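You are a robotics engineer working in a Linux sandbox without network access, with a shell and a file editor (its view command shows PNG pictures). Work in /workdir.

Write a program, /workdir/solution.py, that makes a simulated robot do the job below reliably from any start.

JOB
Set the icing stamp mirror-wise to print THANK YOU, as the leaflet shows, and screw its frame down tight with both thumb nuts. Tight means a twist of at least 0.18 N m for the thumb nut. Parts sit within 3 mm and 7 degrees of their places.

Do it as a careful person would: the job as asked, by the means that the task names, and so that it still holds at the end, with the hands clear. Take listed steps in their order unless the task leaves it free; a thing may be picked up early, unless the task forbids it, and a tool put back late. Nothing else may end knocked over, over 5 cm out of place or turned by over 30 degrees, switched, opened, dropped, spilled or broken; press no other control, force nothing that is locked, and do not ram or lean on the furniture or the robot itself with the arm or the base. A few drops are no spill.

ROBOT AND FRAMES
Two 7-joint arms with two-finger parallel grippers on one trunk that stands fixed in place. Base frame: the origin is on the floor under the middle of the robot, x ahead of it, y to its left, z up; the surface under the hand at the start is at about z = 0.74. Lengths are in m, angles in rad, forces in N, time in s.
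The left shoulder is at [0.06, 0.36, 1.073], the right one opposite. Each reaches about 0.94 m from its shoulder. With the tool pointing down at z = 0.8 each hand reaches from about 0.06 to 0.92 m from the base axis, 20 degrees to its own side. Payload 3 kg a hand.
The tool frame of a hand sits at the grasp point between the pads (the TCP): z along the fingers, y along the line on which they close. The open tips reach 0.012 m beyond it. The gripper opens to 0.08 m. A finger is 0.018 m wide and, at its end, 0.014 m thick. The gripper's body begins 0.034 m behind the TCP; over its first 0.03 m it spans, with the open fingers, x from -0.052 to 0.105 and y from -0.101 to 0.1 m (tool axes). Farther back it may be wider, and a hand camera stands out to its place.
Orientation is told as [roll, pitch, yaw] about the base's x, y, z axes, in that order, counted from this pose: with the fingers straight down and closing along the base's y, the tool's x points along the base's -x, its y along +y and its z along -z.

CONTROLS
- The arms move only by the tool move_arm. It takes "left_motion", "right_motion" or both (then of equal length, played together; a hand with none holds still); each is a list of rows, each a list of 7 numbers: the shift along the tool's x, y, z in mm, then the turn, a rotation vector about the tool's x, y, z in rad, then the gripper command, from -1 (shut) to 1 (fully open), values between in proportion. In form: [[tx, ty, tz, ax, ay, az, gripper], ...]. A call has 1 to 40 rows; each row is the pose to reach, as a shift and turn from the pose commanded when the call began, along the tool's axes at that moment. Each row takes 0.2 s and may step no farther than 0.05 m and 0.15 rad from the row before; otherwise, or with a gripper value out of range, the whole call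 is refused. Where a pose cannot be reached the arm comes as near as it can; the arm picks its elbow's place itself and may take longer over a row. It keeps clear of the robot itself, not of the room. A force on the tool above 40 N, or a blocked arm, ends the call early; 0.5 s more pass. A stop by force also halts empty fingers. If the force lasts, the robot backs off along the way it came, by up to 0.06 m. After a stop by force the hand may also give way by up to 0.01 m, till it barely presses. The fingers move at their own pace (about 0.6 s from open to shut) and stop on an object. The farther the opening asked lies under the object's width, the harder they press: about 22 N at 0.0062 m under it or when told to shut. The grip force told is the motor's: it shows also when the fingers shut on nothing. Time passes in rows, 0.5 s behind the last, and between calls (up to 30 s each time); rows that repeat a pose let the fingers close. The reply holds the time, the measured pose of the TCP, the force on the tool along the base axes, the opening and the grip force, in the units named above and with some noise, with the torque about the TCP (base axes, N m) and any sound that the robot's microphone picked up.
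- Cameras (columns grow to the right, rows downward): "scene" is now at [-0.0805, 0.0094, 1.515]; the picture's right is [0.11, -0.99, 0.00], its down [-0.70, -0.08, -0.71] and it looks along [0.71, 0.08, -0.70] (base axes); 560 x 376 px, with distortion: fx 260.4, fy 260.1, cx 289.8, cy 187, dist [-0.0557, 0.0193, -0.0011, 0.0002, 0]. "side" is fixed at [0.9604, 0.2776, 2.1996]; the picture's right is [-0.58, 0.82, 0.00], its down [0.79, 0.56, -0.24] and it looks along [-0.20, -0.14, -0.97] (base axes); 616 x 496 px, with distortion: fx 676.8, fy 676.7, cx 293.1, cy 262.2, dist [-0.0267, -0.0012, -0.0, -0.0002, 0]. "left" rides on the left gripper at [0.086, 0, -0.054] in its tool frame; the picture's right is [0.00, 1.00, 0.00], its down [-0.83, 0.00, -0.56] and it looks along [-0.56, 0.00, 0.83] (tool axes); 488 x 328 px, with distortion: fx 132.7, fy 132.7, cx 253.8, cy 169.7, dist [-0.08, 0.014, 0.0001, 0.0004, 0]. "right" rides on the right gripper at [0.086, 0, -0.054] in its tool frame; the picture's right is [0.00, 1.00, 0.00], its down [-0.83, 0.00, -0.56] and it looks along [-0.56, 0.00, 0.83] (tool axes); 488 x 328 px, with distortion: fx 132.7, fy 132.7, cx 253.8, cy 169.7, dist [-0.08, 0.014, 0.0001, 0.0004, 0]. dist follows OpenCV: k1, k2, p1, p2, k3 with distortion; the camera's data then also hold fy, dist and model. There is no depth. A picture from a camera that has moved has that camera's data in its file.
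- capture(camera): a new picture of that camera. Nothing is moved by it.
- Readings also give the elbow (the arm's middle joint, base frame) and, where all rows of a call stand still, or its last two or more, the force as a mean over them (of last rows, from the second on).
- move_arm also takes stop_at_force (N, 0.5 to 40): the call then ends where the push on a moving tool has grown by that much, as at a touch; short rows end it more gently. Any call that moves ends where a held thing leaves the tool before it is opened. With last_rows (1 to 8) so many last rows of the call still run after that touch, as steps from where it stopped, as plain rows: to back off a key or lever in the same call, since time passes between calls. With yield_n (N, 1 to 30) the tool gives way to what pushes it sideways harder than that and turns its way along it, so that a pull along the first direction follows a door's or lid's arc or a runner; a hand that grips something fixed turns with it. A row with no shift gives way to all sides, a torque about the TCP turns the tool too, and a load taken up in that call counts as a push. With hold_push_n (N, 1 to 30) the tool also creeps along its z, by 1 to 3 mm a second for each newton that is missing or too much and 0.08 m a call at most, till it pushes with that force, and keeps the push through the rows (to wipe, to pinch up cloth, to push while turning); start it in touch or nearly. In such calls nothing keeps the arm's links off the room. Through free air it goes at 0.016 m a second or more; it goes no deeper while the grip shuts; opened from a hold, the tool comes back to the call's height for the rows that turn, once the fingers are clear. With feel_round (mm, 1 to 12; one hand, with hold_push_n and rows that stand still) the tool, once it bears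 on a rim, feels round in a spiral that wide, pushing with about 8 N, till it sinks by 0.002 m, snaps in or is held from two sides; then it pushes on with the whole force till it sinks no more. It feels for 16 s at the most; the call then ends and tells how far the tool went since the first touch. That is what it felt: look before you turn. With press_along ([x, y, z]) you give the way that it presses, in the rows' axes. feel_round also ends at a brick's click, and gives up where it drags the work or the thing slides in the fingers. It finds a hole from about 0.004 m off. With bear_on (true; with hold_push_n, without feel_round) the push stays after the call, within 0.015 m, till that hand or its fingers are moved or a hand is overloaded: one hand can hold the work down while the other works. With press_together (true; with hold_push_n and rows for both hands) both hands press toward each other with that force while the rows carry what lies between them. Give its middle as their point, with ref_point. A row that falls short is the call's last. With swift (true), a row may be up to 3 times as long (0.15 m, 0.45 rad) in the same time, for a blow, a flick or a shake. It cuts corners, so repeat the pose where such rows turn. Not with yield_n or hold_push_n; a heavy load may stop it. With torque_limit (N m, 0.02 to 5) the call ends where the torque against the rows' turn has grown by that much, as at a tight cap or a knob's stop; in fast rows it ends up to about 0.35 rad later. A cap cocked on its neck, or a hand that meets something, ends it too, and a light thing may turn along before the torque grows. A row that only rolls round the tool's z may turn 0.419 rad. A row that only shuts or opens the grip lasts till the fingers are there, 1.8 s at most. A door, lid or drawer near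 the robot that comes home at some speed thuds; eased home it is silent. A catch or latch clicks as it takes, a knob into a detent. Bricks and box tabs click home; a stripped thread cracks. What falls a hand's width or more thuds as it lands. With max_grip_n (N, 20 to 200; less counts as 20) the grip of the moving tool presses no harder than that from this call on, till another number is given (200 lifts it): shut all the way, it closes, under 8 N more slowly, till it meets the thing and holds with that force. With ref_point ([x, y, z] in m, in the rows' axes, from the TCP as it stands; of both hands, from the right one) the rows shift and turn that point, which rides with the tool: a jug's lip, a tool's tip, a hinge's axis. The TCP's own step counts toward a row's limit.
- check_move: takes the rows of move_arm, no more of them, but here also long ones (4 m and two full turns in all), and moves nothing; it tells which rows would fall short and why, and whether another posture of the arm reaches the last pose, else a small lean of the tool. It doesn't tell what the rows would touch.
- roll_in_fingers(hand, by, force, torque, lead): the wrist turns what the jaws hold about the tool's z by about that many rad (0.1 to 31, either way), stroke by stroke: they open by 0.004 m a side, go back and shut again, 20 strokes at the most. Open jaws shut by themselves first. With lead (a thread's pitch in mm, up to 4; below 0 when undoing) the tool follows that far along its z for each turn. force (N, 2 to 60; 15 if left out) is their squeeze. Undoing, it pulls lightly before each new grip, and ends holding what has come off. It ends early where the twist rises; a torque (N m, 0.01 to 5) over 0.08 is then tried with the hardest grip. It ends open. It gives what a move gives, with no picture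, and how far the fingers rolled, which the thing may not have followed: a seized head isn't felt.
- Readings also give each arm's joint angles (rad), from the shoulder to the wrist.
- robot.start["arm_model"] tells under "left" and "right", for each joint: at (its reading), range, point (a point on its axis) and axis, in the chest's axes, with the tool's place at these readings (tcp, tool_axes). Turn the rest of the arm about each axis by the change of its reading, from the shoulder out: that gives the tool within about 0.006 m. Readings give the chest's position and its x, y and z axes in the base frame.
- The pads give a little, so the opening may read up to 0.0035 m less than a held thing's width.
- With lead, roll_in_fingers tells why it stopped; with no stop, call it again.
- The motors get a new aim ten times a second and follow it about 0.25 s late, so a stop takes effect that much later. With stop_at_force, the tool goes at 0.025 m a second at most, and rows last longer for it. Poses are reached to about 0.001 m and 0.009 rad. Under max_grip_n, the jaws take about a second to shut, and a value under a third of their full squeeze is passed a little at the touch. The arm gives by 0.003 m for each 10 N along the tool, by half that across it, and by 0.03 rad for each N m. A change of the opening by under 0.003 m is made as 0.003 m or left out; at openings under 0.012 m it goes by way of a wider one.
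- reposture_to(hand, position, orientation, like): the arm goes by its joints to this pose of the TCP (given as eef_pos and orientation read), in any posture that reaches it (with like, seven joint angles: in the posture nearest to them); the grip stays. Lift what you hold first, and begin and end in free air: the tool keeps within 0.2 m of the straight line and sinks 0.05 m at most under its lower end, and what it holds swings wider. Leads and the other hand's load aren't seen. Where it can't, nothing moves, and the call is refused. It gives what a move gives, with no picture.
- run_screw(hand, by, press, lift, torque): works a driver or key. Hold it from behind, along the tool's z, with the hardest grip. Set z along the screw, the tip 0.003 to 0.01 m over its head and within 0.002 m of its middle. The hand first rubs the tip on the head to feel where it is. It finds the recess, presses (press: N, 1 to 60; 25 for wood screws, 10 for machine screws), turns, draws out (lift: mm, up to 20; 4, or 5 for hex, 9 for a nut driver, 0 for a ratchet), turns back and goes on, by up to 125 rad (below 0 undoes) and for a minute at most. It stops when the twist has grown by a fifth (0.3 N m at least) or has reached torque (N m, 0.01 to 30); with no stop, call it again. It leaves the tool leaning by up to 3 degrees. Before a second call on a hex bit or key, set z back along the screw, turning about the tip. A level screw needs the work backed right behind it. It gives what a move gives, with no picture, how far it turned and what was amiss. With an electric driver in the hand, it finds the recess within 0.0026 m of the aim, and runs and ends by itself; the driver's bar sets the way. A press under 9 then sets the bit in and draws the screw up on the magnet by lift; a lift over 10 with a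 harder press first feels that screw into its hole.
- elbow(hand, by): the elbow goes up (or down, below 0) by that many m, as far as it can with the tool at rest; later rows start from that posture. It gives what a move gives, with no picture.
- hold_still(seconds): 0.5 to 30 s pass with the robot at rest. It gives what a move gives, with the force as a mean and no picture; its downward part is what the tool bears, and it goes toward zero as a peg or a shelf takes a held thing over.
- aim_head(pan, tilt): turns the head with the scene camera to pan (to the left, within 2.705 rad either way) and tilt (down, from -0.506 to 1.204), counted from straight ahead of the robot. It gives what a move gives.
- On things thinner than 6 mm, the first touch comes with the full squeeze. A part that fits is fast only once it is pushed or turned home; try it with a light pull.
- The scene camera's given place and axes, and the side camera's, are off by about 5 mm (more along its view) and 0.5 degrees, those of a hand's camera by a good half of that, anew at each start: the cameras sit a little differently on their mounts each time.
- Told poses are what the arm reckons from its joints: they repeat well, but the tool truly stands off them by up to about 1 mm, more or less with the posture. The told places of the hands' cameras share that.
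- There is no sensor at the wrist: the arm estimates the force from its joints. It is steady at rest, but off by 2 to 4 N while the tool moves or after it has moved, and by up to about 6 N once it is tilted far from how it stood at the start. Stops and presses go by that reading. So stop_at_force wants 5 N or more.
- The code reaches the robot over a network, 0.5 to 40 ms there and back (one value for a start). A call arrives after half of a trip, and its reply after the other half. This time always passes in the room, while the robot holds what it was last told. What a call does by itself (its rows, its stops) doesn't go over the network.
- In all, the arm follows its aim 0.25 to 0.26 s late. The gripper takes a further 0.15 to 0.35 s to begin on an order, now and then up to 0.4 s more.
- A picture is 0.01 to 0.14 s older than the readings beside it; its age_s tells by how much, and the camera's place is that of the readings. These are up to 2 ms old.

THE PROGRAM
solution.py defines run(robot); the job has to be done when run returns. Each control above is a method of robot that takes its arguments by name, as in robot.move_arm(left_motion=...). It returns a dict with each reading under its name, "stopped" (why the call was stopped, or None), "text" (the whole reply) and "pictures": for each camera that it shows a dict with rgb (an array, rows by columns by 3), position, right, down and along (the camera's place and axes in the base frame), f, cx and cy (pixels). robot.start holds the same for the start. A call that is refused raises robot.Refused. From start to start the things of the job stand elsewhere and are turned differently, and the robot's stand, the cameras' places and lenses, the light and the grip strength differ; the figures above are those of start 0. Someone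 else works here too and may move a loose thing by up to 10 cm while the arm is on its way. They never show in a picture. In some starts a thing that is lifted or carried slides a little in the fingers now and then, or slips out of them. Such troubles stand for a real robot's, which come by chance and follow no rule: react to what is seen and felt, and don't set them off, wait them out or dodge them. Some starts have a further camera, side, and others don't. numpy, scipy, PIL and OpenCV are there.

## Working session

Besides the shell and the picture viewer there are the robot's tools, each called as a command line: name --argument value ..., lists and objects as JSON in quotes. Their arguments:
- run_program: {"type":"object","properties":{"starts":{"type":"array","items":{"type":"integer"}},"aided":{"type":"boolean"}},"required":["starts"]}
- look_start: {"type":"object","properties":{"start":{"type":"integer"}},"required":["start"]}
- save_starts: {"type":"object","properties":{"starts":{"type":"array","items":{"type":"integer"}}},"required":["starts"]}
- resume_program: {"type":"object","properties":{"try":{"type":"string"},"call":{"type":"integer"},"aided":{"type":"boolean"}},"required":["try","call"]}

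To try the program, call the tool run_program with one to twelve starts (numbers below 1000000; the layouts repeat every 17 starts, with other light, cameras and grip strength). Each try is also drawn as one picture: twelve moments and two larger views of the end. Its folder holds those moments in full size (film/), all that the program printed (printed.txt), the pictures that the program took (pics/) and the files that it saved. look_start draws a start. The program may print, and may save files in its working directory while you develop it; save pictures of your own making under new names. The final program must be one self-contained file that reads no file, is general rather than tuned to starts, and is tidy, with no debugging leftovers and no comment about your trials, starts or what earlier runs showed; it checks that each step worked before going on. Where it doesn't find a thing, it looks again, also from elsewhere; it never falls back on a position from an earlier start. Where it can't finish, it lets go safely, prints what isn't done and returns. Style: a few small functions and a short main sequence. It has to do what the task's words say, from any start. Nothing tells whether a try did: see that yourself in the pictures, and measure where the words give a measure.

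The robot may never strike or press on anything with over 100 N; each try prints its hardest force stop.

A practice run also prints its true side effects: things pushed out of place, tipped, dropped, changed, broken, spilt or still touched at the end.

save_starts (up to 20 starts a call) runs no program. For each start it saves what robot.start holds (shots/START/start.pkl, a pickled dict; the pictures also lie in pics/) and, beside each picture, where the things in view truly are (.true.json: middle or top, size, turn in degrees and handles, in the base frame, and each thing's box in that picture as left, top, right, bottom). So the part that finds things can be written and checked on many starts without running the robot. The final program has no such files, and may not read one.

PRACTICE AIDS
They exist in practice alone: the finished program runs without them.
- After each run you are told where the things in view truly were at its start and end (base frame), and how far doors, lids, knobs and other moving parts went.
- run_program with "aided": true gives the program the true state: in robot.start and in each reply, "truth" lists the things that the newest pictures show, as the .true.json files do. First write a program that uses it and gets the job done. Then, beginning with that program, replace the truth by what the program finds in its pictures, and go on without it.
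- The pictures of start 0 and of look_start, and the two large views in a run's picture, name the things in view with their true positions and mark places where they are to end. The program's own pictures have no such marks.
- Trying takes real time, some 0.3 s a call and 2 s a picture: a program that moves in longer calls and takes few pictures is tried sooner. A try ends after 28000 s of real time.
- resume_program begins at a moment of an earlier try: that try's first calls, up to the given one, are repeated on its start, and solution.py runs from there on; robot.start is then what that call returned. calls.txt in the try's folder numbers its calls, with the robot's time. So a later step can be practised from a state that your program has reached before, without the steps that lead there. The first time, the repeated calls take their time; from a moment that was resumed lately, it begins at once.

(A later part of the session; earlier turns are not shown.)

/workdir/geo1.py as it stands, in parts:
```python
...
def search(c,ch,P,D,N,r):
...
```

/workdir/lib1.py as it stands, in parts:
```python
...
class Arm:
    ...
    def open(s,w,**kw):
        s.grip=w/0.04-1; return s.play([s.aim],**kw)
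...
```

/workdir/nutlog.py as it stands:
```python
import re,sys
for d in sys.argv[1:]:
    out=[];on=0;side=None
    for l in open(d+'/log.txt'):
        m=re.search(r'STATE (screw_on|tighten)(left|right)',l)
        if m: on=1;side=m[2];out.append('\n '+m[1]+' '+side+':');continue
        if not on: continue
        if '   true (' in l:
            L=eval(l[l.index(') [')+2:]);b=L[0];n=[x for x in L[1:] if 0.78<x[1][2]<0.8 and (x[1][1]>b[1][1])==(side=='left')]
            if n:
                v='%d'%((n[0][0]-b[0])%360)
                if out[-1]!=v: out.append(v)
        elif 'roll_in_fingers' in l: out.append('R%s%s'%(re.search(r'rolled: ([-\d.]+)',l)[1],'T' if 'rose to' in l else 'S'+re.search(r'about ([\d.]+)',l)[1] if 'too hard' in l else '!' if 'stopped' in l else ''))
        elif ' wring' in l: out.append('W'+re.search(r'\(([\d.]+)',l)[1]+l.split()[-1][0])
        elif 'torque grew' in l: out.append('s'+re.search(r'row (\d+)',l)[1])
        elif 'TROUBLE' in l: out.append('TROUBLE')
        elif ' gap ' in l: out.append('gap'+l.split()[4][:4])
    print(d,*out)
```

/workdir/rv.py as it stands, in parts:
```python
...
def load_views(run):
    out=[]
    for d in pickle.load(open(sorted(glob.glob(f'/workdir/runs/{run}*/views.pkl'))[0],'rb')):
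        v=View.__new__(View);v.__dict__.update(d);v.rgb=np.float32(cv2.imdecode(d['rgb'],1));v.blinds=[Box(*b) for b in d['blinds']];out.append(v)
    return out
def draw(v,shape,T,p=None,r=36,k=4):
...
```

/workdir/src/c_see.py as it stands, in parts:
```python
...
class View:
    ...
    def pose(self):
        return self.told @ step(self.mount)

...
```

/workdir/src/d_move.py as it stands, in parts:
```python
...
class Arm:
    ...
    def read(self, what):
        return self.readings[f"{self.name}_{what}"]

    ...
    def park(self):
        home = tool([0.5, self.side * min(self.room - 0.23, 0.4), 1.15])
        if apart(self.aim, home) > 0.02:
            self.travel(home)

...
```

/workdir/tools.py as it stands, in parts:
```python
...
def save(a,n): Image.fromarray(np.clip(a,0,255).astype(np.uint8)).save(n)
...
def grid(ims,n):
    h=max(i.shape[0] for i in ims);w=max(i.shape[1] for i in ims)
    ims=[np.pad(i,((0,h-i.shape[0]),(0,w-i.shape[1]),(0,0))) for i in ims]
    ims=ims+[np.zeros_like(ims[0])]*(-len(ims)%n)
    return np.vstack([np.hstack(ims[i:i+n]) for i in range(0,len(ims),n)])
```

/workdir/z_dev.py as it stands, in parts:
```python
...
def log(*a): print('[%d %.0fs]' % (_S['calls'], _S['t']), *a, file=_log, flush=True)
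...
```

run_program --starts '[35,50,19,23,27,46]' --aided true

```text
start 35: the program ran to its end; ended at 1856 s after 1100 calls; force stops 0; side effects: none; picture: runs/036_start35/film.png
truly, at the start (base frame, m): stamp block middle [0.765, -0.055, 0.771], turned -90.0 degrees; letter t tile middle [0.548, 0.191, 0.764], turned -130.0 degrees; letter h tile middle [0.632, -0.27, 0.764], turned 163.0 degrees; letter a tile middle [0.892, -0.301, 0.751], turned -61.0 degrees; letter n tile middle [0.887, 0.123, 0.752], turned -19.0 degrees; letter k tile middle [0.719, 0.098, 0.764], turned 161.0 degrees; heart tile middle [0.526, -0.27, 0.752], turned 8.0 degrees; letter y tile middle [0.565, -0.191, 0.764], turned 3.0 degrees; letter o tile middle [0.635, 0.238, 0.764], turned 38.0 degrees; letter u tile middle [0.731, -0.332, 0.764], turned -162.0 degrees; heart tile middle [0.76, 0.242, 0.764], turned 60.0 degrees; stamp frame middle [0.61, -0.055, 0.771], turned -90.0 degrees; thumb nut middle [0.615, 0.179, 0.757], turned -169.0 degrees; thumb nut middle [0.8, -0.361, 0.754], turned -9.0 degrees; frame rest middle [0.61, -0.055, 0.758], turned -90.0 degrees
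truly, at the end (base frame, m): stamp block middle [0.758, -0.061, 0.771], turned -96.0 degrees; letter t tile middle [0.776, -0.109, 0.784], turned -96.0 degrees; letter h tile middle [0.778, -0.086, 0.784], turned 84.0 degrees; letter a tile middle [0.78, -0.063, 0.784], turned -96.0 degrees; letter n tile middle [0.782, -0.041, 0.784], turned 84.0 degrees; letter k tile middle [0.785, -0.018, 0.784], turned -96.0 degrees; heart tile middle [0.732, -0.105, 0.784], turned -96.0 degrees; letter y tile middle [0.734, -0.082, 0.784], turned -96.0 degrees; letter o tile middle [0.736, -0.059, 0.784], turned -96.0 degrees; letter u tile middle [0.739, -0.036, 0.784], turned -96.0 degrees; heart tile middle [0.741, -0.013, 0.784], turned -96.0 degrees; stamp frame middle [0.758, -0.06, 0.784], turned -96.0 degrees; thumb nut middle [0.767, 0.033, 0.785], turned 148.0 degrees; thumb nut middle [0.749, -0.154, 0.785], turned -27.0 degrees; door lever middle [0.389, 0.572, 1.021], turned to -0.0 degrees (shut 0.0, open 40.0)
truly, parts that move: door lever turns from 0 (shut) to 40 (open) degrees: -0 at the start, -0 to -0 on the way, -0 at the end
Done: the stamp is set and screwed down.
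grip 32.9 elbow 0.4272 troubles 3

start 50: the program ran to its end; ended at 1823 s after 1014 calls; force stops 0; side effects: none; picture: runs/036_start50/film.png
truly, at the start (base frame, m): stamp block middle [0.767, -0.052, 0.771], turned -92.0 degrees; letter t tile middle [0.81, 0.18, 0.764], turned -6.0 degrees; letter h tile middle [0.851, -0.393, 0.751], turned 7.0 degrees; letter a tile middle [0.866, -0.19, 0.764], turned -100.0 degrees; letter n tile middle [0.67, 0.235, 0.764], turned -135.0 degrees; letter k tile middle [0.867, -0.102, 0.764], turned -111.0 degrees; heart tile middle [0.823, -0.21, 0.764], turned 6.0 degrees; letter y tile middle [0.87, -0.055, 0.764], turned 134.0 degrees; letter o tile middle [0.566, 0.179, 0.764], turned -170.0 degrees; letter u tile middle [0.754, -0.329, 0.764], turned 2.0 degrees; heart tile middle [0.778, 0.269, 0.75], turned 94.0 degrees; stamp frame middle [0.612, -0.047, 0.771], turned -92.0 degrees; thumb nut middle [0.743, 0.135, 0.757], turned -165.0 degrees; thumb nut middle [0.69, -0.203, 0.757], turned -129.0 degrees; frame rest middle [0.612, -0.047, 0.758], turned -92.0 degrees; blue prep board middle [0.707, -0.05, 0.746], turned -92.0 degrees
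truly, at the end (base frame, m): stamp block middle [0.749, -0.05, 0.771], turned -93.0 degrees; letter t tile middle [0.768, -0.097, 0.784], turned -93.0 degrees; letter h tile middle [0.769, -0.074, 0.784], turned -93.0 degrees; letter a tile middle [0.771, -0.051, 0.784], turned -93.0 degrees; letter n tile middle [0.772, -0.028, 0.784], turned 87.0 degrees; letter k tile middle [0.773, -0.005, 0.784], turned -93.0 degrees; heart tile middle [0.729, -0.003, 0.784], turned -93.0 degrees; letter y tile middle [0.726, -0.071, 0.784], turned -93.0 degrees; letter o tile middle [0.727, -0.049, 0.784], turned 87.0 degrees; letter u tile middle [0.728, -0.026, 0.784], turned -93.0 degrees; heart tile middle [0.724, -0.094, 0.784], turned -93.0 degrees; stamp frame middle [0.749, -0.049, 0.784], turned -93.0 degrees; thumb nut middle [0.753, 0.044, 0.785], turned 150.0 degrees; thumb nut middle [0.744, -0.144, 0.785], turned 157.0 degrees; door lever middle [0.389, 0.572, 1.021], turned to -0.0 degrees (shut 0.0, open 40.0)
truly, parts that move: door lever turns from 0 (shut) to 40 (open) degrees: -0 at the start, -0 to -0 on the way, -0 at the end
Done: the stamp is set and screwed down.
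grip 38.8 elbow 0.4119 troubles 0

start 19: the program ran to its end; ended at 1479 s after 812 calls; force stops 0; side effects: none; picture: runs/036_start19/film.png
truly, at the start (base frame, m): stamp block middle [0.76, 0.111, 0.771], turned -88.0 degrees; letter t tile middle [0.693, 0.404, 0.764], turned 10.0 degrees; letter h tile middle [0.681, -0.072, 0.764], turned -45.0 degrees; letter a tile middle [0.529, -0.082, 0.758], turned -118.0 degrees; letter n tile middle [0.652, 0.312, 0.764], turned -122.0 degrees; letter k tile middle [0.749, 0.352, 0.764], turned -52.0 degrees; heart tile middle [0.812, -0.172, 0.764], turned -175.0 degrees; letter y tile middle [0.619, -0.071, 0.764], turned -84.0 degrees; letter o tile middle [0.731, 0.304, 0.764], turned 116.0 degrees; letter u tile middle [0.747, -0.174, 0.764], turned -120.0 degrees; heart tile middle [0.616, 0.392, 0.764], turned -106.0 degrees; stamp frame middle [0.605, 0.107, 0.771], turned -88.0 degrees; thumb nut middle [0.852, 0.215, 0.757], turned 14.0 degrees; thumb nut middle [0.648, -0.184, 0.757], turned 144.0 degrees; frame rest middle [0.605, 0.107, 0.758], turned -88.0 degrees; blue prep board middle [0.7, 0.109, 0.746], turned -88.0 degrees
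truly, at the end (base frame, m): stamp block middle [0.765, 0.11, 0.771], turned -92.0 degrees; letter t tile middle [0.786, 0.063, 0.784], turned -92.0 degrees; letter h tile middle [0.787, 0.086, 0.784], turned 88.0 degrees; letter a tile middle [0.787, 0.109, 0.784], turned -92.0 degrees; letter n tile middle [0.788, 0.132, 0.784], turned 88.0 degrees; letter k tile middle [0.789, 0.155, 0.784], turned -92.0 degrees; heart tile middle [0.742, 0.065, 0.784], turned -92.0 degrees; letter y tile middle [0.743, 0.088, 0.784], turned -92.0 degrees; letter o tile middle [0.743, 0.111, 0.784], turned 88.0 degrees; letter u tile middle [0.744, 0.134, 0.784], turned -92.0 degrees; heart tile middle [0.745, 0.157, 0.784], turned -92.0 degrees; stamp frame middle [0.765, 0.11, 0.784], turned -91.0 degrees; thumb nut middle [0.768, 0.204, 0.785], turned 159.0 degrees; thumb nut middle [0.763, 0.016, 0.785], turned 105.0 degrees; door lever middle [0.389, 0.722, 1.021], turned to -0.0 degrees (shut 0.0, open 40.0)
truly, parts that move: door lever turns from 0 (shut) to 40 (open) degrees: -0 at the start, -0 to -0 on the way, -0 at the end
Done: the stamp is set and screwed down.
grip 26.8 elbow 0.4357 troubles 0

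start 23: the program ran to its end; ended at 1650 s after 946 calls; force stops 0; side effects: none; picture: runs/036_start23/film.png
truly, at the start (base frame, m): stamp block middle [0.762, -0.018, 0.771], turned -88.0 degrees; letter t tile middle [0.533, 0.257, 0.764], turned 29.0 degrees; letter h tile middle [0.684, -0.297, 0.764], turned -17.0 degrees; letter a tile middle [0.867, -0.296, 0.764], turned -58.0 degrees; letter n tile middle [0.818, 0.273, 0.764], turned -164.0 degrees; letter k tile middle [0.675, 0.132, 0.764], turned -4.0 degrees; heart tile middle [0.776, -0.214, 0.764], turned 87.0 degrees; letter y tile middle [0.716, 0.127, 0.764], turned -85.0 degrees; letter o tile middle [0.881, 0.284, 0.751], turned -64.0 degrees; letter u tile middle [0.715, -0.22, 0.764], turned 145.0 degrees; heart tile middle [0.64, 0.264, 0.764], turned -26.0 degrees; stamp frame middle [0.607, -0.023, 0.771], turned -88.0 degrees; thumb nut middle [0.694, 0.263, 0.757], turned 135.0 degrees; thumb nut middle [0.806, -0.174, 0.757], turned -173.0 degrees; frame rest middle [0.607, -0.023, 0.758], turned -88.0 degrees; blue prep board middle [0.702, -0.02, 0.746], turned -88.0 degrees
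truly, at the end (base frame, m): stamp block middle [0.756, -0.019, 0.771], turned -90.0 degrees; letter t tile middle [0.778, -0.065, 0.784], turned -90.0 degrees; letter h tile middle [0.778, -0.042, 0.784], turned -90.0 degrees; letter a tile middle [0.778, -0.019, 0.784], turned -90.0 degrees; letter n tile middle [0.778, 0.004, 0.784], turned -90.0 degrees; letter k tile middle [0.779, 0.027, 0.784], turned -90.0 degrees; heart tile middle [0.734, 0.027, 0.784], turned -90.0 degrees; letter y tile middle [0.734, -0.042, 0.784], turned -90.0 degrees; letter o tile middle [0.735, -0.019, 0.784], turned 90.0 degrees; letter u tile middle [0.734, 0.004, 0.784], turned -90.0 degrees; heart tile middle [0.734, -0.065, 0.784], turned -90.0 degrees; stamp frame middle [0.756, -0.018, 0.784], turned -90.0 degrees; thumb nut middle [0.756, 0.075, 0.785], turned 93.0 degrees; thumb nut middle [0.756, -0.113, 0.785], turned 142.0 degrees; door lever middle [0.389, 0.622, 1.021], turned to -0.0 degrees (shut 0.0, open 40.0)
truly, parts that move: door lever turns from 0 (shut) to 40 (open) degrees: -0 at the start, -0 to -0 on the way, -0 at the end
Done: the stamp is set and screwed down.
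grip 42.7 elbow 0.409 troubles 0

start 27: the program ran to its end; ended at 1959 s after 1075 calls; force stops 0; side effects: none; picture: runs/036_start27/film.png
truly, at the start (base frame, m): stamp block middle [0.741, 0.042, 0.771], turned -98.0 degrees; letter t tile middle [0.706, 0.197, 0.764], turned -10.0 degrees; letter h tile middle [0.838, -0.006, 0.764], turned 70.0 degrees; letter a tile middle [0.891, -0.163, 0.75], turned 43.0 degrees; letter n tile middle [0.712, -0.121, 0.764], turned -106.0 degrees; letter k tile middle [0.82, 0.269, 0.764], turned -17.0 degrees; heart tile middle [0.651, -0.225, 0.764], turned 91.0 degrees; letter y tile middle [0.635, -0.144, 0.764], turned -83.0 degrees; letter o tile middle [0.549, 0.252, 0.764], turned -135.0 degrees; letter u tile middle [0.697, -0.335, 0.752], turned 68.0 degrees; heart tile middle [0.618, 0.266, 0.764], turned -5.0 degrees; stamp frame middle [0.608, 0.017, 0.771], turned -92.0 degrees; thumb nut middle [0.75, 0.307, 0.757], turned -178.0 degrees; thumb nut middle [0.829, -0.119, 0.757], turned -141.0 degrees; frame rest middle [0.608, 0.017, 0.758], turned -92.0 degrees; blue prep board middle [0.703, 0.014, 0.746], turned -92.0 degrees
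truly, at the end (base frame, m): stamp block middle [0.748, 0.042, 0.771], turned -101.0 degrees; letter t tile middle [0.761, -0.007, 0.784], turned -101.0 degrees; letter h tile middle [0.765, 0.015, 0.784], turned -101.0 degrees; letter a tile middle [0.769, 0.038, 0.784], turned -101.0 degrees; letter n tile middle [0.774, 0.06, 0.784], turned 79.0 degrees; letter k tile middle [0.778, 0.083, 0.784], turned -101.0 degrees; heart tile middle [0.717, 0.001, 0.784], turned -101.0 degrees; letter y tile middle [0.722, 0.024, 0.784], turned -101.0 degrees; letter o tile middle [0.726, 0.047, 0.784], turned 79.0 degrees; letter u tile middle [0.73, 0.069, 0.784], turned -101.0 degrees; heart tile middle [0.735, 0.092, 0.784], turned -101.0 degrees; stamp frame middle [0.748, 0.042, 0.784], turned -101.0 degrees; thumb nut middle [0.766, 0.134, 0.785], turned 126.0 degrees; thumb nut middle [0.73, -0.05, 0.785], turned -145.0 degrees; door lever middle [0.389, 0.622, 1.021], turned to -0.0 degrees (shut 0.0, open 40.0)
truly, parts that move: door lever turns from 0 (shut) to 40 (open) degrees: -0 at the start, -0 to -0 on the way, -0 at the end
Done: the stamp is set and screwed down.
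grip 45.7 elbow 0.4331 troubles 0

start 46: the program ran to its end; ended at 1912 s after 1038 calls; force stops 0; side effects: none; picture: runs/036_start46/film.png
truly, at the start (base frame, m): stamp block middle [0.774, 0.044, 0.771], turned 79.0 degrees; letter t tile middle [0.694, 0.238, 0.764], turned 17.0 degrees; letter h tile middle [0.838, -0.317, 0.751], turned -6.0 degrees; letter a tile middle [0.731, -0.111, 0.764], turned -30.0 degrees; letter n tile middle [0.86, 0.285, 0.764], turned 36.0 degrees; letter k tile middle [0.571, 0.19, 0.764], turned -128.0 degrees; heart tile middle [0.716, -0.168, 0.764], turned -112.0 degrees; letter y tile middle [0.574, -0.271, 0.764], turned 40.0 degrees; letter o tile middle [0.676, 0.194, 0.764], turned 69.0 degrees; letter u tile middle [0.765, -0.255, 0.764], turned -106.0 degrees; heart tile middle [0.801, 0.288, 0.764], turned -36.0 degrees; stamp frame middle [0.615, 0.007, 0.771], turned -90.0 degrees; thumb nut middle [0.569, 0.254, 0.757], turned -163.0 degrees; thumb nut middle [0.613, -0.19, 0.757], turned -146.0 degrees; frame rest middle [0.615, 0.007, 0.758], turned -90.0 degrees; blue prep board middle [0.71, 0.008, 0.746], turned -90.0 degrees
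truly, at the end (base frame, m): stamp block middle [0.762, 0.044, 0.771], turned 71.0 degrees; letter t tile middle [0.767, -0.006, 0.784], turned -109.0 degrees; letter h tile middle [0.775, 0.016, 0.784], turned -109.0 degrees; letter a tile middle [0.782, 0.037, 0.784], turned -109.0 degrees; letter n tile middle [0.79, 0.059, 0.784], turned -110.0 degrees; letter k tile middle [0.798, 0.081, 0.784], turned -109.0 degrees; heart tile middle [0.726, 0.009, 0.784], turned -109.0 degrees; letter y tile middle [0.733, 0.03, 0.784], turned -109.0 degrees; letter o tile middle [0.741, 0.052, 0.784], turned -109.0 degrees; letter u tile middle [0.748, 0.074, 0.784], turned -109.0 degrees; heart tile middle [0.756, 0.095, 0.784], turned -109.0 degrees; stamp frame middle [0.763, 0.045, 0.784], turned -109.0 degrees; thumb nut middle [0.793, 0.133, 0.785], turned 144.0 degrees; thumb nut middle [0.731, -0.044, 0.785], turned 160.0 degrees; door lever middle [0.389, 0.622, 1.021], turned to -0.0 degrees (shut 0.0, open 40.0)
truly, parts that move: door lever turns from 0 (shut) to 40 (open) degrees: -0 at the start, -0 to -0 on the way, -0 at the end
Done: the stamp is set and screwed down.
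grip 20.9 elbow 0.4041 troubles 1
```

look_start --start 12

```text
t: 0.0
left_eef_pos: [0.5472, 0.2168, 1.0626]
left_orientation: [0.0, 0.0, 0.0]
left_contact_force: [0.0, 0.0, 0.0]
left_moment: [0.0, 0.0, 0.0]
left_width: 0.0801
left_gripper_force: 0.1
left_joint angles: [0.168, -0.108, 0.115, 2.218, 0.014, 1.031, 0.274]
left_elbow: [0.1052, 0.343, 1.396]
right_eef_pos: [0.5711, -0.2562, 1.0477]
right_orientation: [0.0, 0.0, -0.002]
right_contact_force: [0.0, 0.0, 0.0]
right_moment: [0.0, 0.0, 0.0]
right_width: 0.0801
right_gripper_force: 0.0
right_joint angles: [0.115, -0.052, 0.084, 2.194, 0.003, 1.0, 0.199]
right_elbow: [0.1242, -0.3461, 1.3928]
chest position: [-0.0, -0.0, 1.073]
chest axes: [[1.0, -0.0004, 0.0], [0.0004, 1.0, 0.0], [0.0, 0.0, 1.0]]
head pan, tilt: [0.089, 0.801]
pictures: runs/037_start12/pics/000_scene.png, runs/037_start12/pics/000_right.png, runs/037_start12/pics/000_left.png, runs/037_start12/pics/000_side.png
```

```bash
cd /workdir; grep -n "TROUBLE\|UNTANGLE\|SLID\|END\|leant\|rim \|ELBOW" runs/036_start*/log.txt | cut -c1-220; python nutlog.py runs/036_start*
```

```text
runs/036_start19/log.txt:13:[105 174s]     ELBOW move_arm [0.302, 0.428, 1.2822] [0.0231, -0.3671, 1.397] [0.6923, 0.3946, 0.8252] [0.4997, -0.3999, 1.1504]
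runs/036_start19/log.txt:14:[110 180s]     ELBOW move_arm [0.26, 0.4357, 1.32] [0.0231, -0.3671, 1.397] [0.6121, 0.3988, 0.8247] [0.4999, -0.4, 1.1502]
runs/036_start19/log.txt:168:[532 789s]   rim 0.70 (1.0 0.1 0.8 yaw 0.0 tilt 0.3)
runs/036_start19/log.txt:320:[812 1480s] END real 2062 cpu 177 pictures 150 rss 545 elbows 0.4357 -0.4239 116 j5 0.476 j6 0.342
runs/036_start23/log.txt:182:[667 1005s]   rim 0.73 (-0.9 0.4 0.8 yaw -0.2 tilt 0.1)
runs/036_start23/log.txt:322:[946 1650s] END real 2327 cpu 248 pictures 171 rss 517 elbows 0.409 -0.4319 131 j5 0.621 j6 0.391
runs/036_start27/log.txt:65:[341 575s]     ELBOW move_arm [0.3342, 0.4251, 1.2391] [0.0221, -0.425, 1.3911] [0.6088, 0.2071, 0.7783] [0.5006, -0.4004, 1.1498]
runs/036_start27/log.txt:66:[342 576s]     ELBOW move_arm [0.3342, 0.4251, 1.2391] [0.0221, -0.425, 1.3911] [0.6088, 0.2074, 0.7784] [0.5005, -0.4004, 1.1498]
runs/036_start27/log.txt:85:[416 695s]     ELBOW move_arm [0.0291, 0.4331, 1.3899] [0.0211, -0.3802, 1.397] [0.5017, 0.3563, 1.1493] [0.4999, -0.4004, 1.1499]
runs/036_start27/log.txt:198:[768 1191s]   rim 0.69 (0.6 -0.5 0.5 yaw -0.1 tilt 0.6)
runs/036_start27/log.txt:348:[1075 1959s] END real 2596 cpu 217 pictures 168 rss 563 elbows 0.4331 -0.4271 180 j5 0.923 j6 0.349
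runs/036_start35/log.txt:45:[214 339s]  SLID 2.5000000000000004
runs/036_start35/log.txt:107:[416 621s] TROUBLE in fit the T did not go into its place
runs/036_start35/log.txt:155:[556 800s] TROUBLE in fit the U did not go into its place
runs/036_start35/log.txt:235:[768 1076s]   rim 0.74 (-0.6 0.0 0.8 yaw -0.4 tilt 0.3)
runs/036_start35/log.txt:246:[801 1120s] TROUBLE in travel the left hand did not get to its place: stopped in row 1 (left hand): the held thing left the tool; the commanded pose is now the measured one
runs/036_start35/log.txt:249:[805 1126s]     ELBOW move_arm [0.0409, 0.4272, 1.3921] [0.0229, -0.36, 1.3983] [0.5, 0.2874, 1.1503] [0.4997, -0.4, 1.1489]
runs/036_start35/log.txt:398:[1100 1856s] END real 2482 cpu 178 pictures 166 rss 518 elbows 0.4272 -0.4312 157 j5 0.939 j6 0.291
runs/036_start46/log.txt:154:[595 918s] TROUBLE in fit the Y did not go into its place
runs/036_start46/log.txt:207:[715 1080s]   rim 0.69 (-0.8 -0.0 0.7 yaw 0.0 tilt 0.2)
runs/036_start46/log.txt:364:[1038 1912s] END real 2758 cpu 165 pictures 167 rss 525 elbows 0.4041 -0.449 159 j5 1.175 j6 0.367
runs/036_start50/log.txt:197:[727 1084s]   rim 0.73 (-0.9 0.4 0.8 yaw 0.1 tilt 0.4)
runs/036_start50/log.txt:341:[1014 1823s] END real 2415 cpu 186 pictures 160 rss 516 elbows 0.4119 -0.4381 144 j5 1.025 j6 0.36
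runs/036_start19 
 screw_on left: gapinf 293 R19.548 248 R18.867T 253 gap-1.8 
 screw_on right: gapinf 229 R16.93 334 R16.93 92 R3.997T 209 gap-1.3 
 tighten left: 253 s7 253 s8 253 s7 W0.21T 253 s9 253 s16 251 s19 W0.35T 250 gap-1.6 
 tighten right: 209 210 s10 210 s10 210 s7 W0.21T 212 200 s13 200 199 s17 198 s16 W0.35T 197 gap-1.2
runs/036_start23 
 screw_on left: gapinf 223 222 R19.722 172 R18.431T 183 gap-1.1 
 screw_on right: gapinf 265 R17.453 344 R17.279 73 R2.985T 243 gap-1.7 
 tighten left: 184 s8 184 s8 184 s8 W0.21T 185 s8 184 s8 184 s9 W0.35T 183 gap-1.0 
 tighten right: 243 s7 244 s8 245 s7 W0.21T 246 s8 242 s10 238 s12 W0.35T 232 gap-1.8
runs/036_start27 
 screw_on left: gapinf 268 R19.548 224 R19.722 242 R8.954T 238 gap-2.1 
 screw_on right: gapinf 15 R17.279 113 R17.279 203 R5.672T 334 gap-1.4 
 tighten left: 239 238 s7 237 s7 235 s7 W0.21T 232 s8 227 s7 227 s8 W0.35T 226 gap-1.9 
 tighten right: 333 334 s7 334 s7 335 s8 W0.21T 338 s11 338 s18 318 s8 W0.35T 316 gap-2.1
runs/036_start35 
 screw_on left: gapinf TROUBLE 286 R19.722 236 R19.722 259 R9.582T 246 gap-1.7 
 screw_on right: gapinf 109 R17.453 187 R17.453 275 R4.538T 92 gap-1.2 
 tighten left: 247 s8 247 s9 245 s8 W0.21T 246 s9 245 s10 244 s11 W0.35T 244 gap-1.5 
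 tighten right: 92 91 s8 93 s12 90 s11 W0.21T 91 s11 90 s16 77 s20 W0.35T 69 gap-1.9
runs/036_start46 
 screw_on left: gapinf 105 R19.548 74 R18.692T 76 gap-1.3 
 screw_on right: gapinf 123 R17.279 210 R17.279 297 R9.791 97 R13.596T 94 gap-1.4 
 tighten left: 76 s9 76 75 s9 75 s10 W0.21T 74 s11 74 s12 74 73 s11 W0.35T 73 gap-1.5 
 tighten right: 94 s14 94 s8 94 s15 W0.21T 93 s15 92 91 s16 91 W0.35F 89 gap-2.0
runs/036_start50 
 screw_on left: gapinf 283 R19.722 236 R19.722 260 R8.57T 252 gap-2.0 
 screw_on right: gapinf 286 287 R17.453 5 R17.453 96 R7.295T 263 gap-1.2 
 tighten left: 252 s7 250 s7 248 s7 W0.21T 248 s7 248 s10 243 s10 W0.35T 242 gap-2.0 
 tighten right: 262 s7 262 s12 264 s7 W0.21T 264 s13 263 s17 252 s8 W0.35T 250 gap-1.4
```

View /workdir/runs/037_start12/pics/000_side.png

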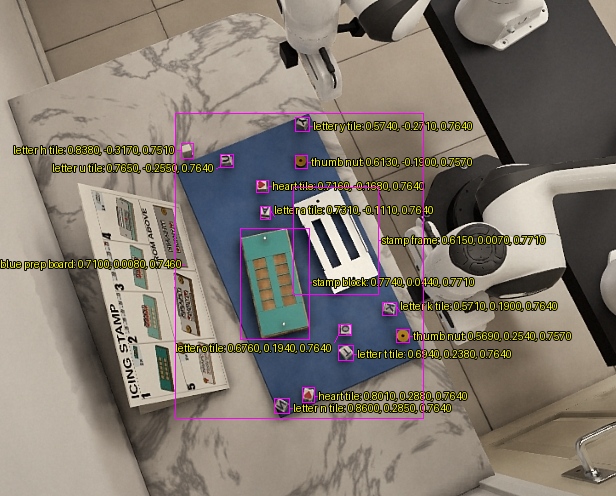

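```bash
cd /workdir && ls runs/037_start12 runs/037_start12/pics; python - <<'E'
from PIL import Image
ims=[Image.open(f'runs/037_start12/pics/000_{c}.png').convert('RGB') for c in ('scene','right','left')]
W=sum(i.width for i in ims); o=Image.new('RGB',(W,max(i.height for i in ims))); x=0
for i in ims: o.paste(i,(x,0)); x+=i.width
o.save('v/a.png'); print(o.size)
E
cat runs/037_start12/pics/000_scene.true.json 2>/dev/null | head -c 1500; cat shots/12/pics/*scene*.true.json | head -c 2500
```

```text
runs/037_start12:
pics

runs/037_start12/pics:
000_left.json
000_left.png
000_right.json
000_right.png
000_scene.json
000_scene.png
000_side.json
000_side.png
(1536, 376)
{"time_s": 0.0, "things": [{"name": "stamp block", "centre": [0.774, 0.044, 0.771], "size": [0.222, 0.104, 0.039], "yaw": 79.0, "tilt": 0, "foot_top_z": [0.752, 0.791], "box": [271, 153, 327, 180]}, {"name": "letter t tile", "centre": [0.694, 0.238, 0.764], "size": [0.02, 0.026, 0.024], "yaw": 17.0, "tilt": 0, "foot_top_z": [0.752, 0.775], "box": [248, 172, 254, 180]}, {"name": "letter h tile", "centre": [0.838, -0.317, 0.751], "size": [0.02, 0.026, 0.024], "yaw": -6.0, "tilt": 102, "foot_top_z": [0.736, 0.766], "box": [377, 159, 385, 166]}, {"name": "letter a tile", "centre": [0.731, -0.111, 0.764], "size": [0.02, 0.026, 0.024], "yaw": -30.0, "tilt": 0, "foot_top_z": [0.752, 0.775], "box": [331, 171, 339, 178]}, {"name": "letter n tile", "centre": [0.86, 0.285, 0.764], "size": [0.02, 0.026, 0.024], "yaw": 36.0, "tilt": 0, "foot_top_z": [0.752, 0.775], "box": [244, 147, 251, 154]}, {"name": "letter k tile", "centre": [0.571, 0.19, 0.764], "size": [0.02, 0.026, 0.024], "yaw": -128.0, "tilt": 0, "foot_top_z": [0.752, 0.775], "box": [253, 195, 261, 204]}, {"name": "heart tile", "centre": [0.716, -0.168, 0.764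], "size": [0.02, 0.026, 0.024], "yaw": -112.0, "tilt": 0, "foot_top_z": [0.752, 0.775], "box": [346, 174, 353, 183]}, {"name": "letter y tile", "centre": [0.574, -0.271, 0.764], "size": [0.02, 0.026, 0.024], "yaw": 40.0, "tilt": 0, "foot_top_z": [0.752, 0.775], "box": [376, 202, 384, 211]}, {"name": "letter o tile", "centre": [0.676, 0.194, 0.764], "size": [0.02, 0.026, 0.024], "yaw": 69.0, "tilt": 0, "foot_top_z": [0.752, 0.775], "box": [257, 176, 264, 184]}, {"name": "letter u tile", "centre": [0.765, -0.255, 0.764], "size": [0.02, 0.026, 0.024], "yaw": -106.0, "tilt": 0, "foot_top_z": [0.752, 0.775], "box": [366, 167, 373, 175]}, {"name": "heart tile", "centre": [0.801, 0.288, 0.764], "size": [0.02, 0.026, 0.024], "yaw": -36.0, "tilt": 0, "foot_top_z": [0.752, 0.775], "box": [241, 155, 248, 163]}, {"name": "stamp frame", "centre": [0.615, 0.007, 0.771], "size": [0.216, 0.104, 0.015], "yaw": -90.0, "tilt": 0, "foot_top_z": [0.764, 0.779], "box": [276, 180, 335, 205]}, {"name": "thumb nut", "centre": [0.569, 0.254, 0.757], "size": [0.027, 0.027, 0.011], "yaw": -163.0, "tilt": 0, "foot_top_z": [0.752, 0.763], "box": [236, 196, 244, 202]}, {"name": "thumb nut", "centre": [0.613, -0.19, 0.757], "size": [0.027, 0.027, 0.011], "yaw": -146.0, "tilt": 0, "foot_top_z": [0.752, 0.763], "box": [353, 194, 360, 202]}, {"name": "frame rest", "centre": [0.615, 0.007,
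```

View /workdir/v/a.png

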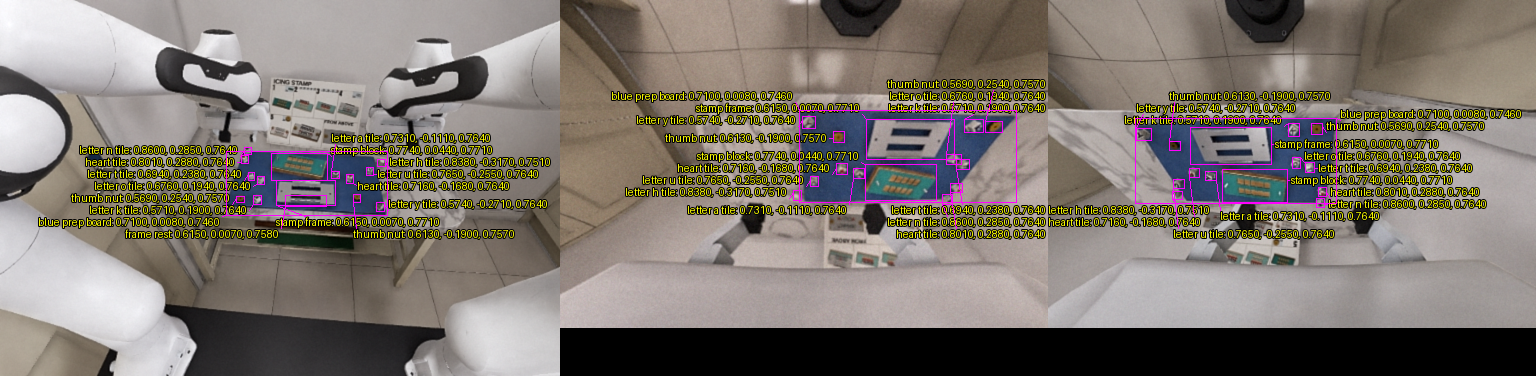

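```bash
cd /workdir && cat > t20.py <<'E'
from rv import *
ims=[]
for r in ('036_start46','036_start27'):
    V=[v for v in load_views(r) if v.tag=='calibrate'][:4]
    b=[t for t in V[0].truth if 'block' in t['name']][0]
    ims+=[draw(v,None,pose(b['centre']),r=125,k=2)[60:-60] for v in V]
save(grid(ims,4),'v/a.png')
E
OMP_NUM_THREADS=1 python t20.py; ls v | head -50
```

```text
a.png
b.png
frame_views.pkl
state_tiles15.pkl
```

View /workdir/v/a.png

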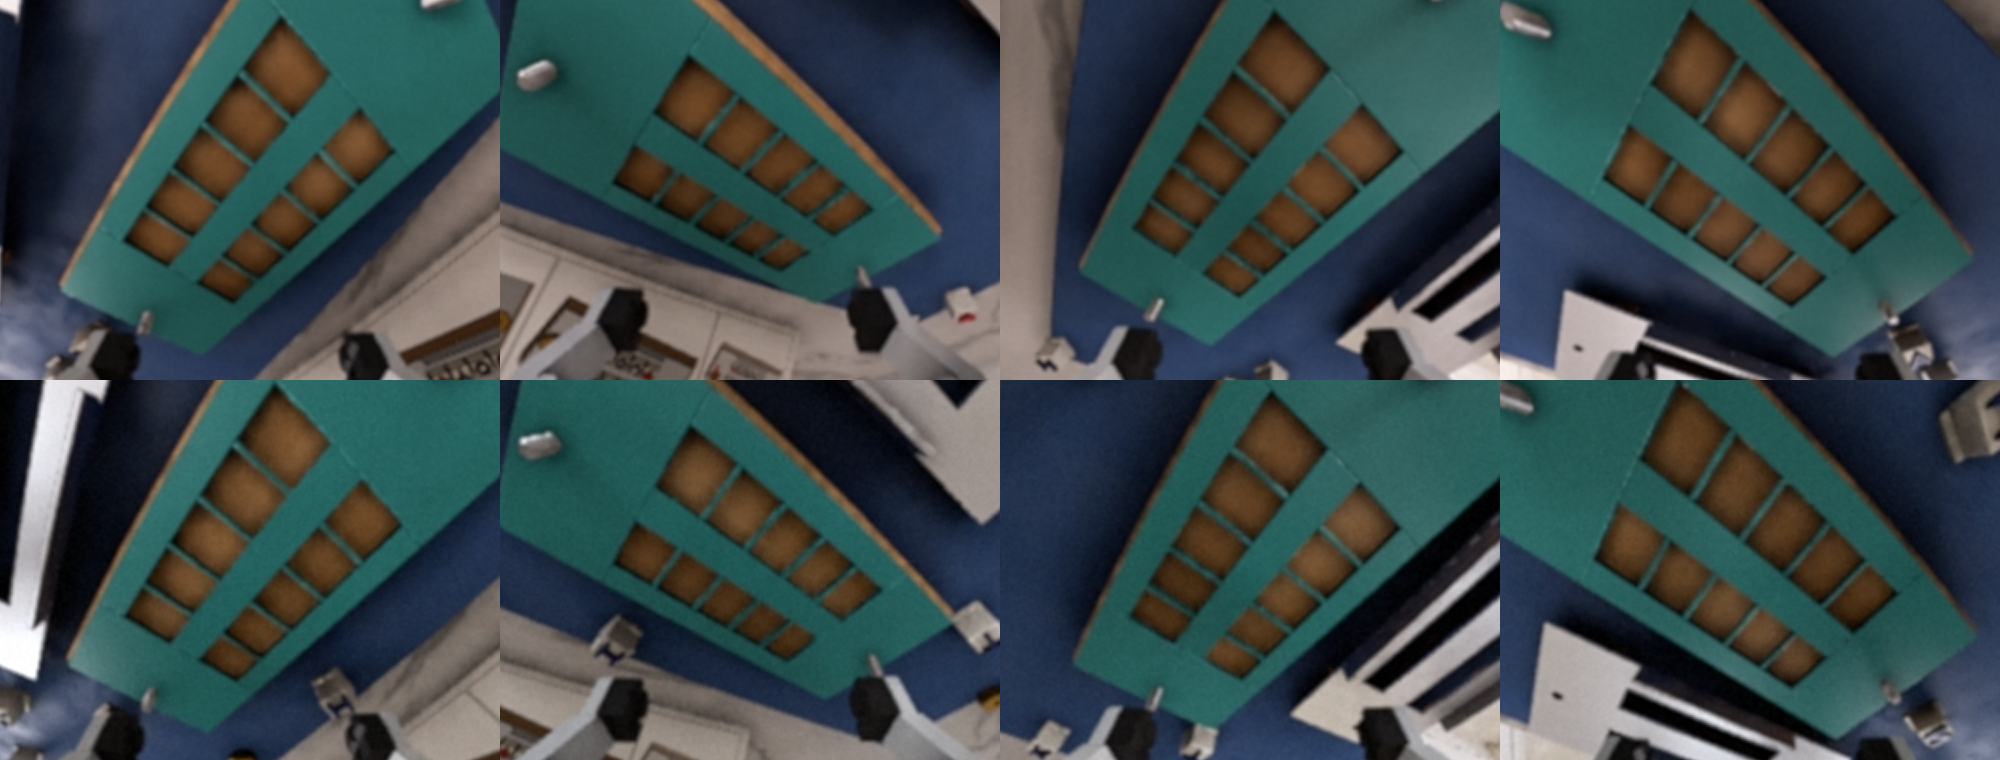

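```bash
cd /workdir && sed -i 's/home = tool(\[0.5, self.side \* min(self.room - 0.23, 0.4), 1.15\])/home = tool([0.59, self.side * min(self.room - 0.23, 0.4), 1.23])/' src/d_move.py && grep -n "home =" src/d_move.py; (sed -n 92,107p runs/036_start35/log.txt; echo; sed -n 139,155p runs/036_start35/log.txt; echo; sed -n 138,154p runs/036_start46/log.txt) | grep -v "move_arm \[" | cut -c1-200
```

```text
176:        home = tool([0.59, self.side * min(self.room - 0.23, 0.4), 1.23])
[386 597s]   locate BLOCK 1 0.68 moved [-0.71 -0.12  0.  ] -0.04
[387 599s]   go True (768.9 -102.2 800.3 yaw -91.0 lean 0) err [0.92 1.2  0.7 ] F [-0.9, 0.5, 1.9]
[392 603s]   go False (768.9 -102.2 791.8 yaw -91.0 lean 0) err [-0.28  0.4   3.5 ] F [0.5, -1.5, 3.7]
[393 603s]   go True (768.9 -100.9 800.3 yaw -91.0 lean 0) err [-0.11 -0.9  -0.5 ] F [-1.3, -2.1, 2.2]
[398 607s]   go False (768.9 -100.9 791.8 yaw -91.0 lean 0) err [-0.01 -0.4   3.3 ] F [-0.9, -1.0, 1.6]
[399 608s]   go True (768.9 -103.5 800.3 yaw -91.0 lean 0) err [ 0.04 -0.   -0.6 ] F [-0.9, 1.1, 1.2]
[404 612s]   go True (768.9 -103.5 791.8 yaw -91.0 lean 0) err [0.84 0.4  6.5 ] F [-4.2, -1.3, 13.0]
[405 613s]   go True (770.2 -102.2 800.3 yaw -91.0 lean 0) err [ 0.02 -0.28 -1.4 ] F [-1.4, -1.6, 0.9]
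[410 617s]   go False (770.2 -102.2 791.8 yaw -91.0 lean 0) err [ 0.32 -0.08  6.7 ] F [0.4, -0.7, 2.8]
[411 617s]   go True (767.6 -102.2 800.3 yaw -91.0 lean 0) err [-0.38 -0.73 -0.9 ] F [1.6, -1.9, 1.1]
[416 621s]   go False (767.6 -102.2 791.8 yaw -91.0 lean 0) err [0.82 0.37 6.9 ] F [-0.3, 0.1, 3.1]
[416 621s] TROUBLE in fit the T did not go into its place

[508 743s] STATE bring U
[519 761s] examine right U -> U 1.20 (731.2 -332.5 762.0 yaw -162.0 tilt 0.0) TRUE letter u tile d=[-0.2  0.5  2. ] yaw -162.0 tilt 0
[519 761s]  take right (731.2 -332.5 772.0 yaw 18.0 lean 0) open 39 cost 2.7
[526 775s]  held [-0.03  0.    9.7 ] width 0.0191 32.0
[530 780s]   in hand letter u tile [ 0.59 -0.47  7.8 ] yaw -91.0 tilt 0 w 0.0191
[530 780s]   locate BLOCK 1 0.70 moved [ 0.4  -0.31  0.  ] -0.60
[531 782s]   go True (726.2 -32.0 799.7 yaw 88.3 lean -0) err [-0.86  0.43 -1.4 ] F [-1.4, 0.0, 2.1]
[534 784s]   go True (726.2 -32.0 791.2 yaw 88.3 lean -0) err [0.04 0.33 2.8 ] F [-5.1, -1.4, 7.5]
[535 785s]   go True (726.1 -33.3 799.7 yaw 88.3 lean -0) err [ 0.28 -0.47 -1.  ] F [-1.0, -0.2, 1.0]
[540 788s]   go True (726.1 -33.3 791.2 yaw 88.3 lean -0) err [0.48 0.23 2.8 ] F [-3.2, 0.0, 9.3]
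[541 789s]   go True (726.2 -30.7 799.7 yaw 88.3 lean -0) err [-0.3   0.13 -0.6 ] F [-0.6, 0.7, 0.7]
[544 792s]   go True (726.2 -30.7 791.2 yaw 88.3 lean -0) err [ 0.5  -0.77  2.7 ] F [-2.3, -2.3, 8.0]
[545 792s]   go True (724.9 -32.0 799.7 yaw 88.3 lean -0) err [-0.16 -0.71 -0.3 ] F [-0.5, -0.1, 3.4]
[550 796s]   go True (724.9 -32.0 791.2 yaw 88.3 lean -0) err [1.14 0.29 3.  ] F [-1.6, -1.6, 9.4]
[551 797s]   go True (727.5 -32.1 799.7 yaw 88.3 lean -0) err [ 0.14  0.06 -0.7 ] F [0.8, -1.4, 2.1]
[556 800s]   go True (727.5 -32.1 791.2 yaw 88.3 lean -0) err [0.04 0.46 2.9 ] F [-3.4, -1.6, 7.3]
[556 800s] TROUBLE in fit the U did not go into its place

[547 843s]  held [ 0.37 -0.   10.  ] width 0.0194 20.0
[552 851s]   in hand letter o tile [ 0.25 -0.64  7.8 ] yaw -101.0 tilt 1 w 0.0194
[552 851s]   locate BLOCK 1 0.61 moved [-0.18 -0.04  0.  ] -0.13
[553 853s]   go True (734.5 49.9 800.0 yaw -101.3 lean 0) err [-0.07 -0.11 -0.2 ] F [1.2, -2.6, 0.9]
[555 855s]   go True (734.5 49.9 791.5 yaw -101.3 lean 0) err [-0.17 -0.11  0.6 ] F [1.1, -1.1, 3.3]
[558 857s]   locate BLOCK 1 0.63 moved [0.04 0.2  0.  ] 0.17
[558 857s]    looks O 0.52
[558 857s]  check True (0.5 -22.4 5.4 yaw 4.1 tilt 0.0) TRUE letter o tile d=[-0.  0.  2.] yaw -101.0 tilt 0
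[558 857s] STATE bring Y
[577 887s] examine right tile -> Y 1.00 (574.3 -271.5 762.0 yaw 39.6 tilt 0.0) TRUE letter y tile d=[-0.3  0.5  2. ] yaw 40.0 tilt 0
[577 887s]  take right (574.3 -271.5 772.0 yaw -151.6 lean 0) open 39 cost 3.6
[588 908s]  held [-0.17  0.    9.8 ] width 0.0194 20.2
[594 916s]   in hand letter y tile [-6.16  0.34 11.9 ] yaw -101.0 tilt 1 w 0.0194
[594 916s]   locate BLOCK 1 0.64 moved [-0.16 -1.47  0.  ] 0.22
[595 918s]   go False (730.0 26.1 799.8 yaw 79.1 lean -0) err [-0.01  1.1  14.7 ] F [1.2, -1.3, 2.4]
[595 918s] TROUBLE in fit the Y did not go into its place
```

```bash
cd /workdir && cat > fitlog.py <<'E'
import glob,re,sys,numpy as np
first=[]
for f in sorted(glob.glob('runs/0[23][0-9]*/log.txt')):
    if f<'runs/027': continue
    L=open(f).read().split('\n'); cur=None
    for l in L:
        m=re.search(r'in hand (.*?) \[(.*?)\] yaw (\S+) tilt (\d+)',l)
        if m and 'frame' not in l: cur=dict(name=m[1],h=m[2],z=[],t=m[4]); continue
        if cur is None: continue
        m=re.search(r'go (True|False) \(\S+ \S+ (\S+) .*err \[(.*?)\]',l)
        if m: cur['z'].append(float(m[3].split()[2])); continue
        if 'SLID' in l: cur['s']=l.split()[-1][:3]
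        if ' check ' in l or 'TROUBLE' in l or 'lower_frame' in l or ' frame ' in l:
            z=cur['z'][1::2]
            if z and 'frame' not in l:
                first.append(z[0])
                if len(z)>1 or z[0]>1.9 or 'check True' not in l: print(f[5:16],cur['name'][:9],cur['h'],cur['t'],cur.get('s',''),z,l.split(']')[1][:30])
            cur=None
print(len(first),np.percentile(first,[1,10,50,90,95]))
E
python fitlog.py
```

```text
027_start1/ heart til 4.19 0.47 7.61 0  [4.4, 4.5, 0.3]   check True (46.5 -22.3 5.4 y
027_start10 letter n  -0.4   0.04  8.4  0  [3.7, 3.8, 3.6, 3.8, 3.9]  TROUBLE in fit the N did not 
027_start10 letter n  -0.86 -0.39 13.7  1  [5.5, 5.9, 5.8, 5.5, 5.7]  TROUBLE in fit the N did not 
027_start10 letter n  -1.18 -0.68  7.4  1  [-0.1]   check False (-22.6 22.0 5.4 
027_start10 letter h   0.07 -0.36 12.2  0  [3.5, 3.7, 3.7, 3.7, 3.6]  TROUBLE in fit the H did not 
027_start10 letter o  0.02 0.28 8.1  0  [0.3]   check False (0.3 -22.4 5.4 y
027_start10 thumb nut  0.68 -0.59  8.6  0  [-0.2]   check False (-96.1 -0.6 14.8
027_start12 thumb nut 0.38 0.77 9.1  0  [-0.2]   check False (-94.3 -2.1 14.8
027_start8/ letter n   0.4  -0.24  9.6  0  [2.4]   check True (-23.3 22.4 5.4 y
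029_start4/ letter a  -0.2   0.08 10.1  0  [2.8, 2.8, 7.0, 2.6, 2.8]  TROUBLE in fit the A did not 
029_start4/ letter u  -3.7  -0.31  8.6  0  [4.4, 0.6]   check True (-23.2 -22.4 5.4 
029_start4/ heart til  0.67  0.52 10.3  0  [2.6, 2.7, 2.8, 2.7, 2.9]  TROUBLE in fit the heart did 
029_start6/ letter h   0.56 -0.73 10.1  0  [2.2]   check True (23.7 22.4 5.4 ya
029_start6/ letter t  -0.25  0.17 10.1  1  [2.5, 2.6, 2.6, 2.3]   check True (46.0 22.9 5.4 ya
032_start28 letter n  -0.07  0.29  8.4  0  [0.6]   check False (-22.8 22.4 5.4 
032_start30 letter u  0.48 0.11 7.7  0  [3.8, 4.1, 3.9, 4.1, 3.8]  TROUBLE in fit the U did not 
032_start30 letter y   0.28 -0.48 10.3  0  [3.3, 3.1, 3.3, 3.3, 3.1]  TROUBLE in fit the Y did not 
032_start31 letter o  -1.69  0.2   7.6  1  [2.5, 2.4]   check True (0.3 -22.0 5.4 ya
032_start33 heart til -3.17  0.13  8.81 0  [4.8, 4.5, 5.0, 4.7, 4.9]  TROUBLE in fit the heart did 
032_start43 letter a  0.41 1.22 7.3  1  [0.6]   check False (-1.9 21.2 5.4 y
033_start18 heart til -0.44 -0.01  8.4  1  [2.7, 0.5]   check True (-46.5 -22.4 5.4 
033_start43 letter o  0.48 0.58 7.5  1  [0.2]   check False (-0.2 -22.2 5.4 
033_start48 letter n  -0.11  0.52  8.1  1  [0.7]   check False (-22.6 22.4 5.4 
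036_start19 letter o   1.03 -0.18  7.9  0  [0.6]   check False (0.2 -22.4 5.4 y
036_start23 letter n  -1.49  0.1   9.2  0  [0.3]   check False (-22.9 21.8 5.4 
036_start23 letter o   0.31 -0.01  7.3  0  [0.6]   check False (1.0 -22.8 5.4 y
036_start27 letter n  0.54 0.44 7.8  0  [0.3]   check False (-22.6 22.0 5.4 
036_start27 letter u  -3.71 -0.29  7.68 1  [4.4, 4.3, 4.1, 4.6, 2.3]   check True (-22.6 -21.6 5.4 
036_start27 letter o   0.17 -0.01  8.2  0  [0.5]   check False (-0.1 -22.2 5.4 
036_start35 letter t  -0.92  0.44 11.7  1  [3.5, 3.3, 6.5, 6.7, 6.9]  TROUBLE in fit the T did not 
036_start35 letter u   0.59 -0.47  7.8  0  [2.8, 2.8, 2.7, 3.0, 2.9]  TROUBLE in fit the U did not 
036_start35 letter y   0.06 -0.45  8.8  0  [2.5]   check True (22.5 -22.5 5.4 y
036_start46 letter h  -0.83 -0.37  8.2  1  [0.5]   check False (23.0 22.0 5.4 y
356 [-0.4  -0.1   0.5   0.8   2.25]
```

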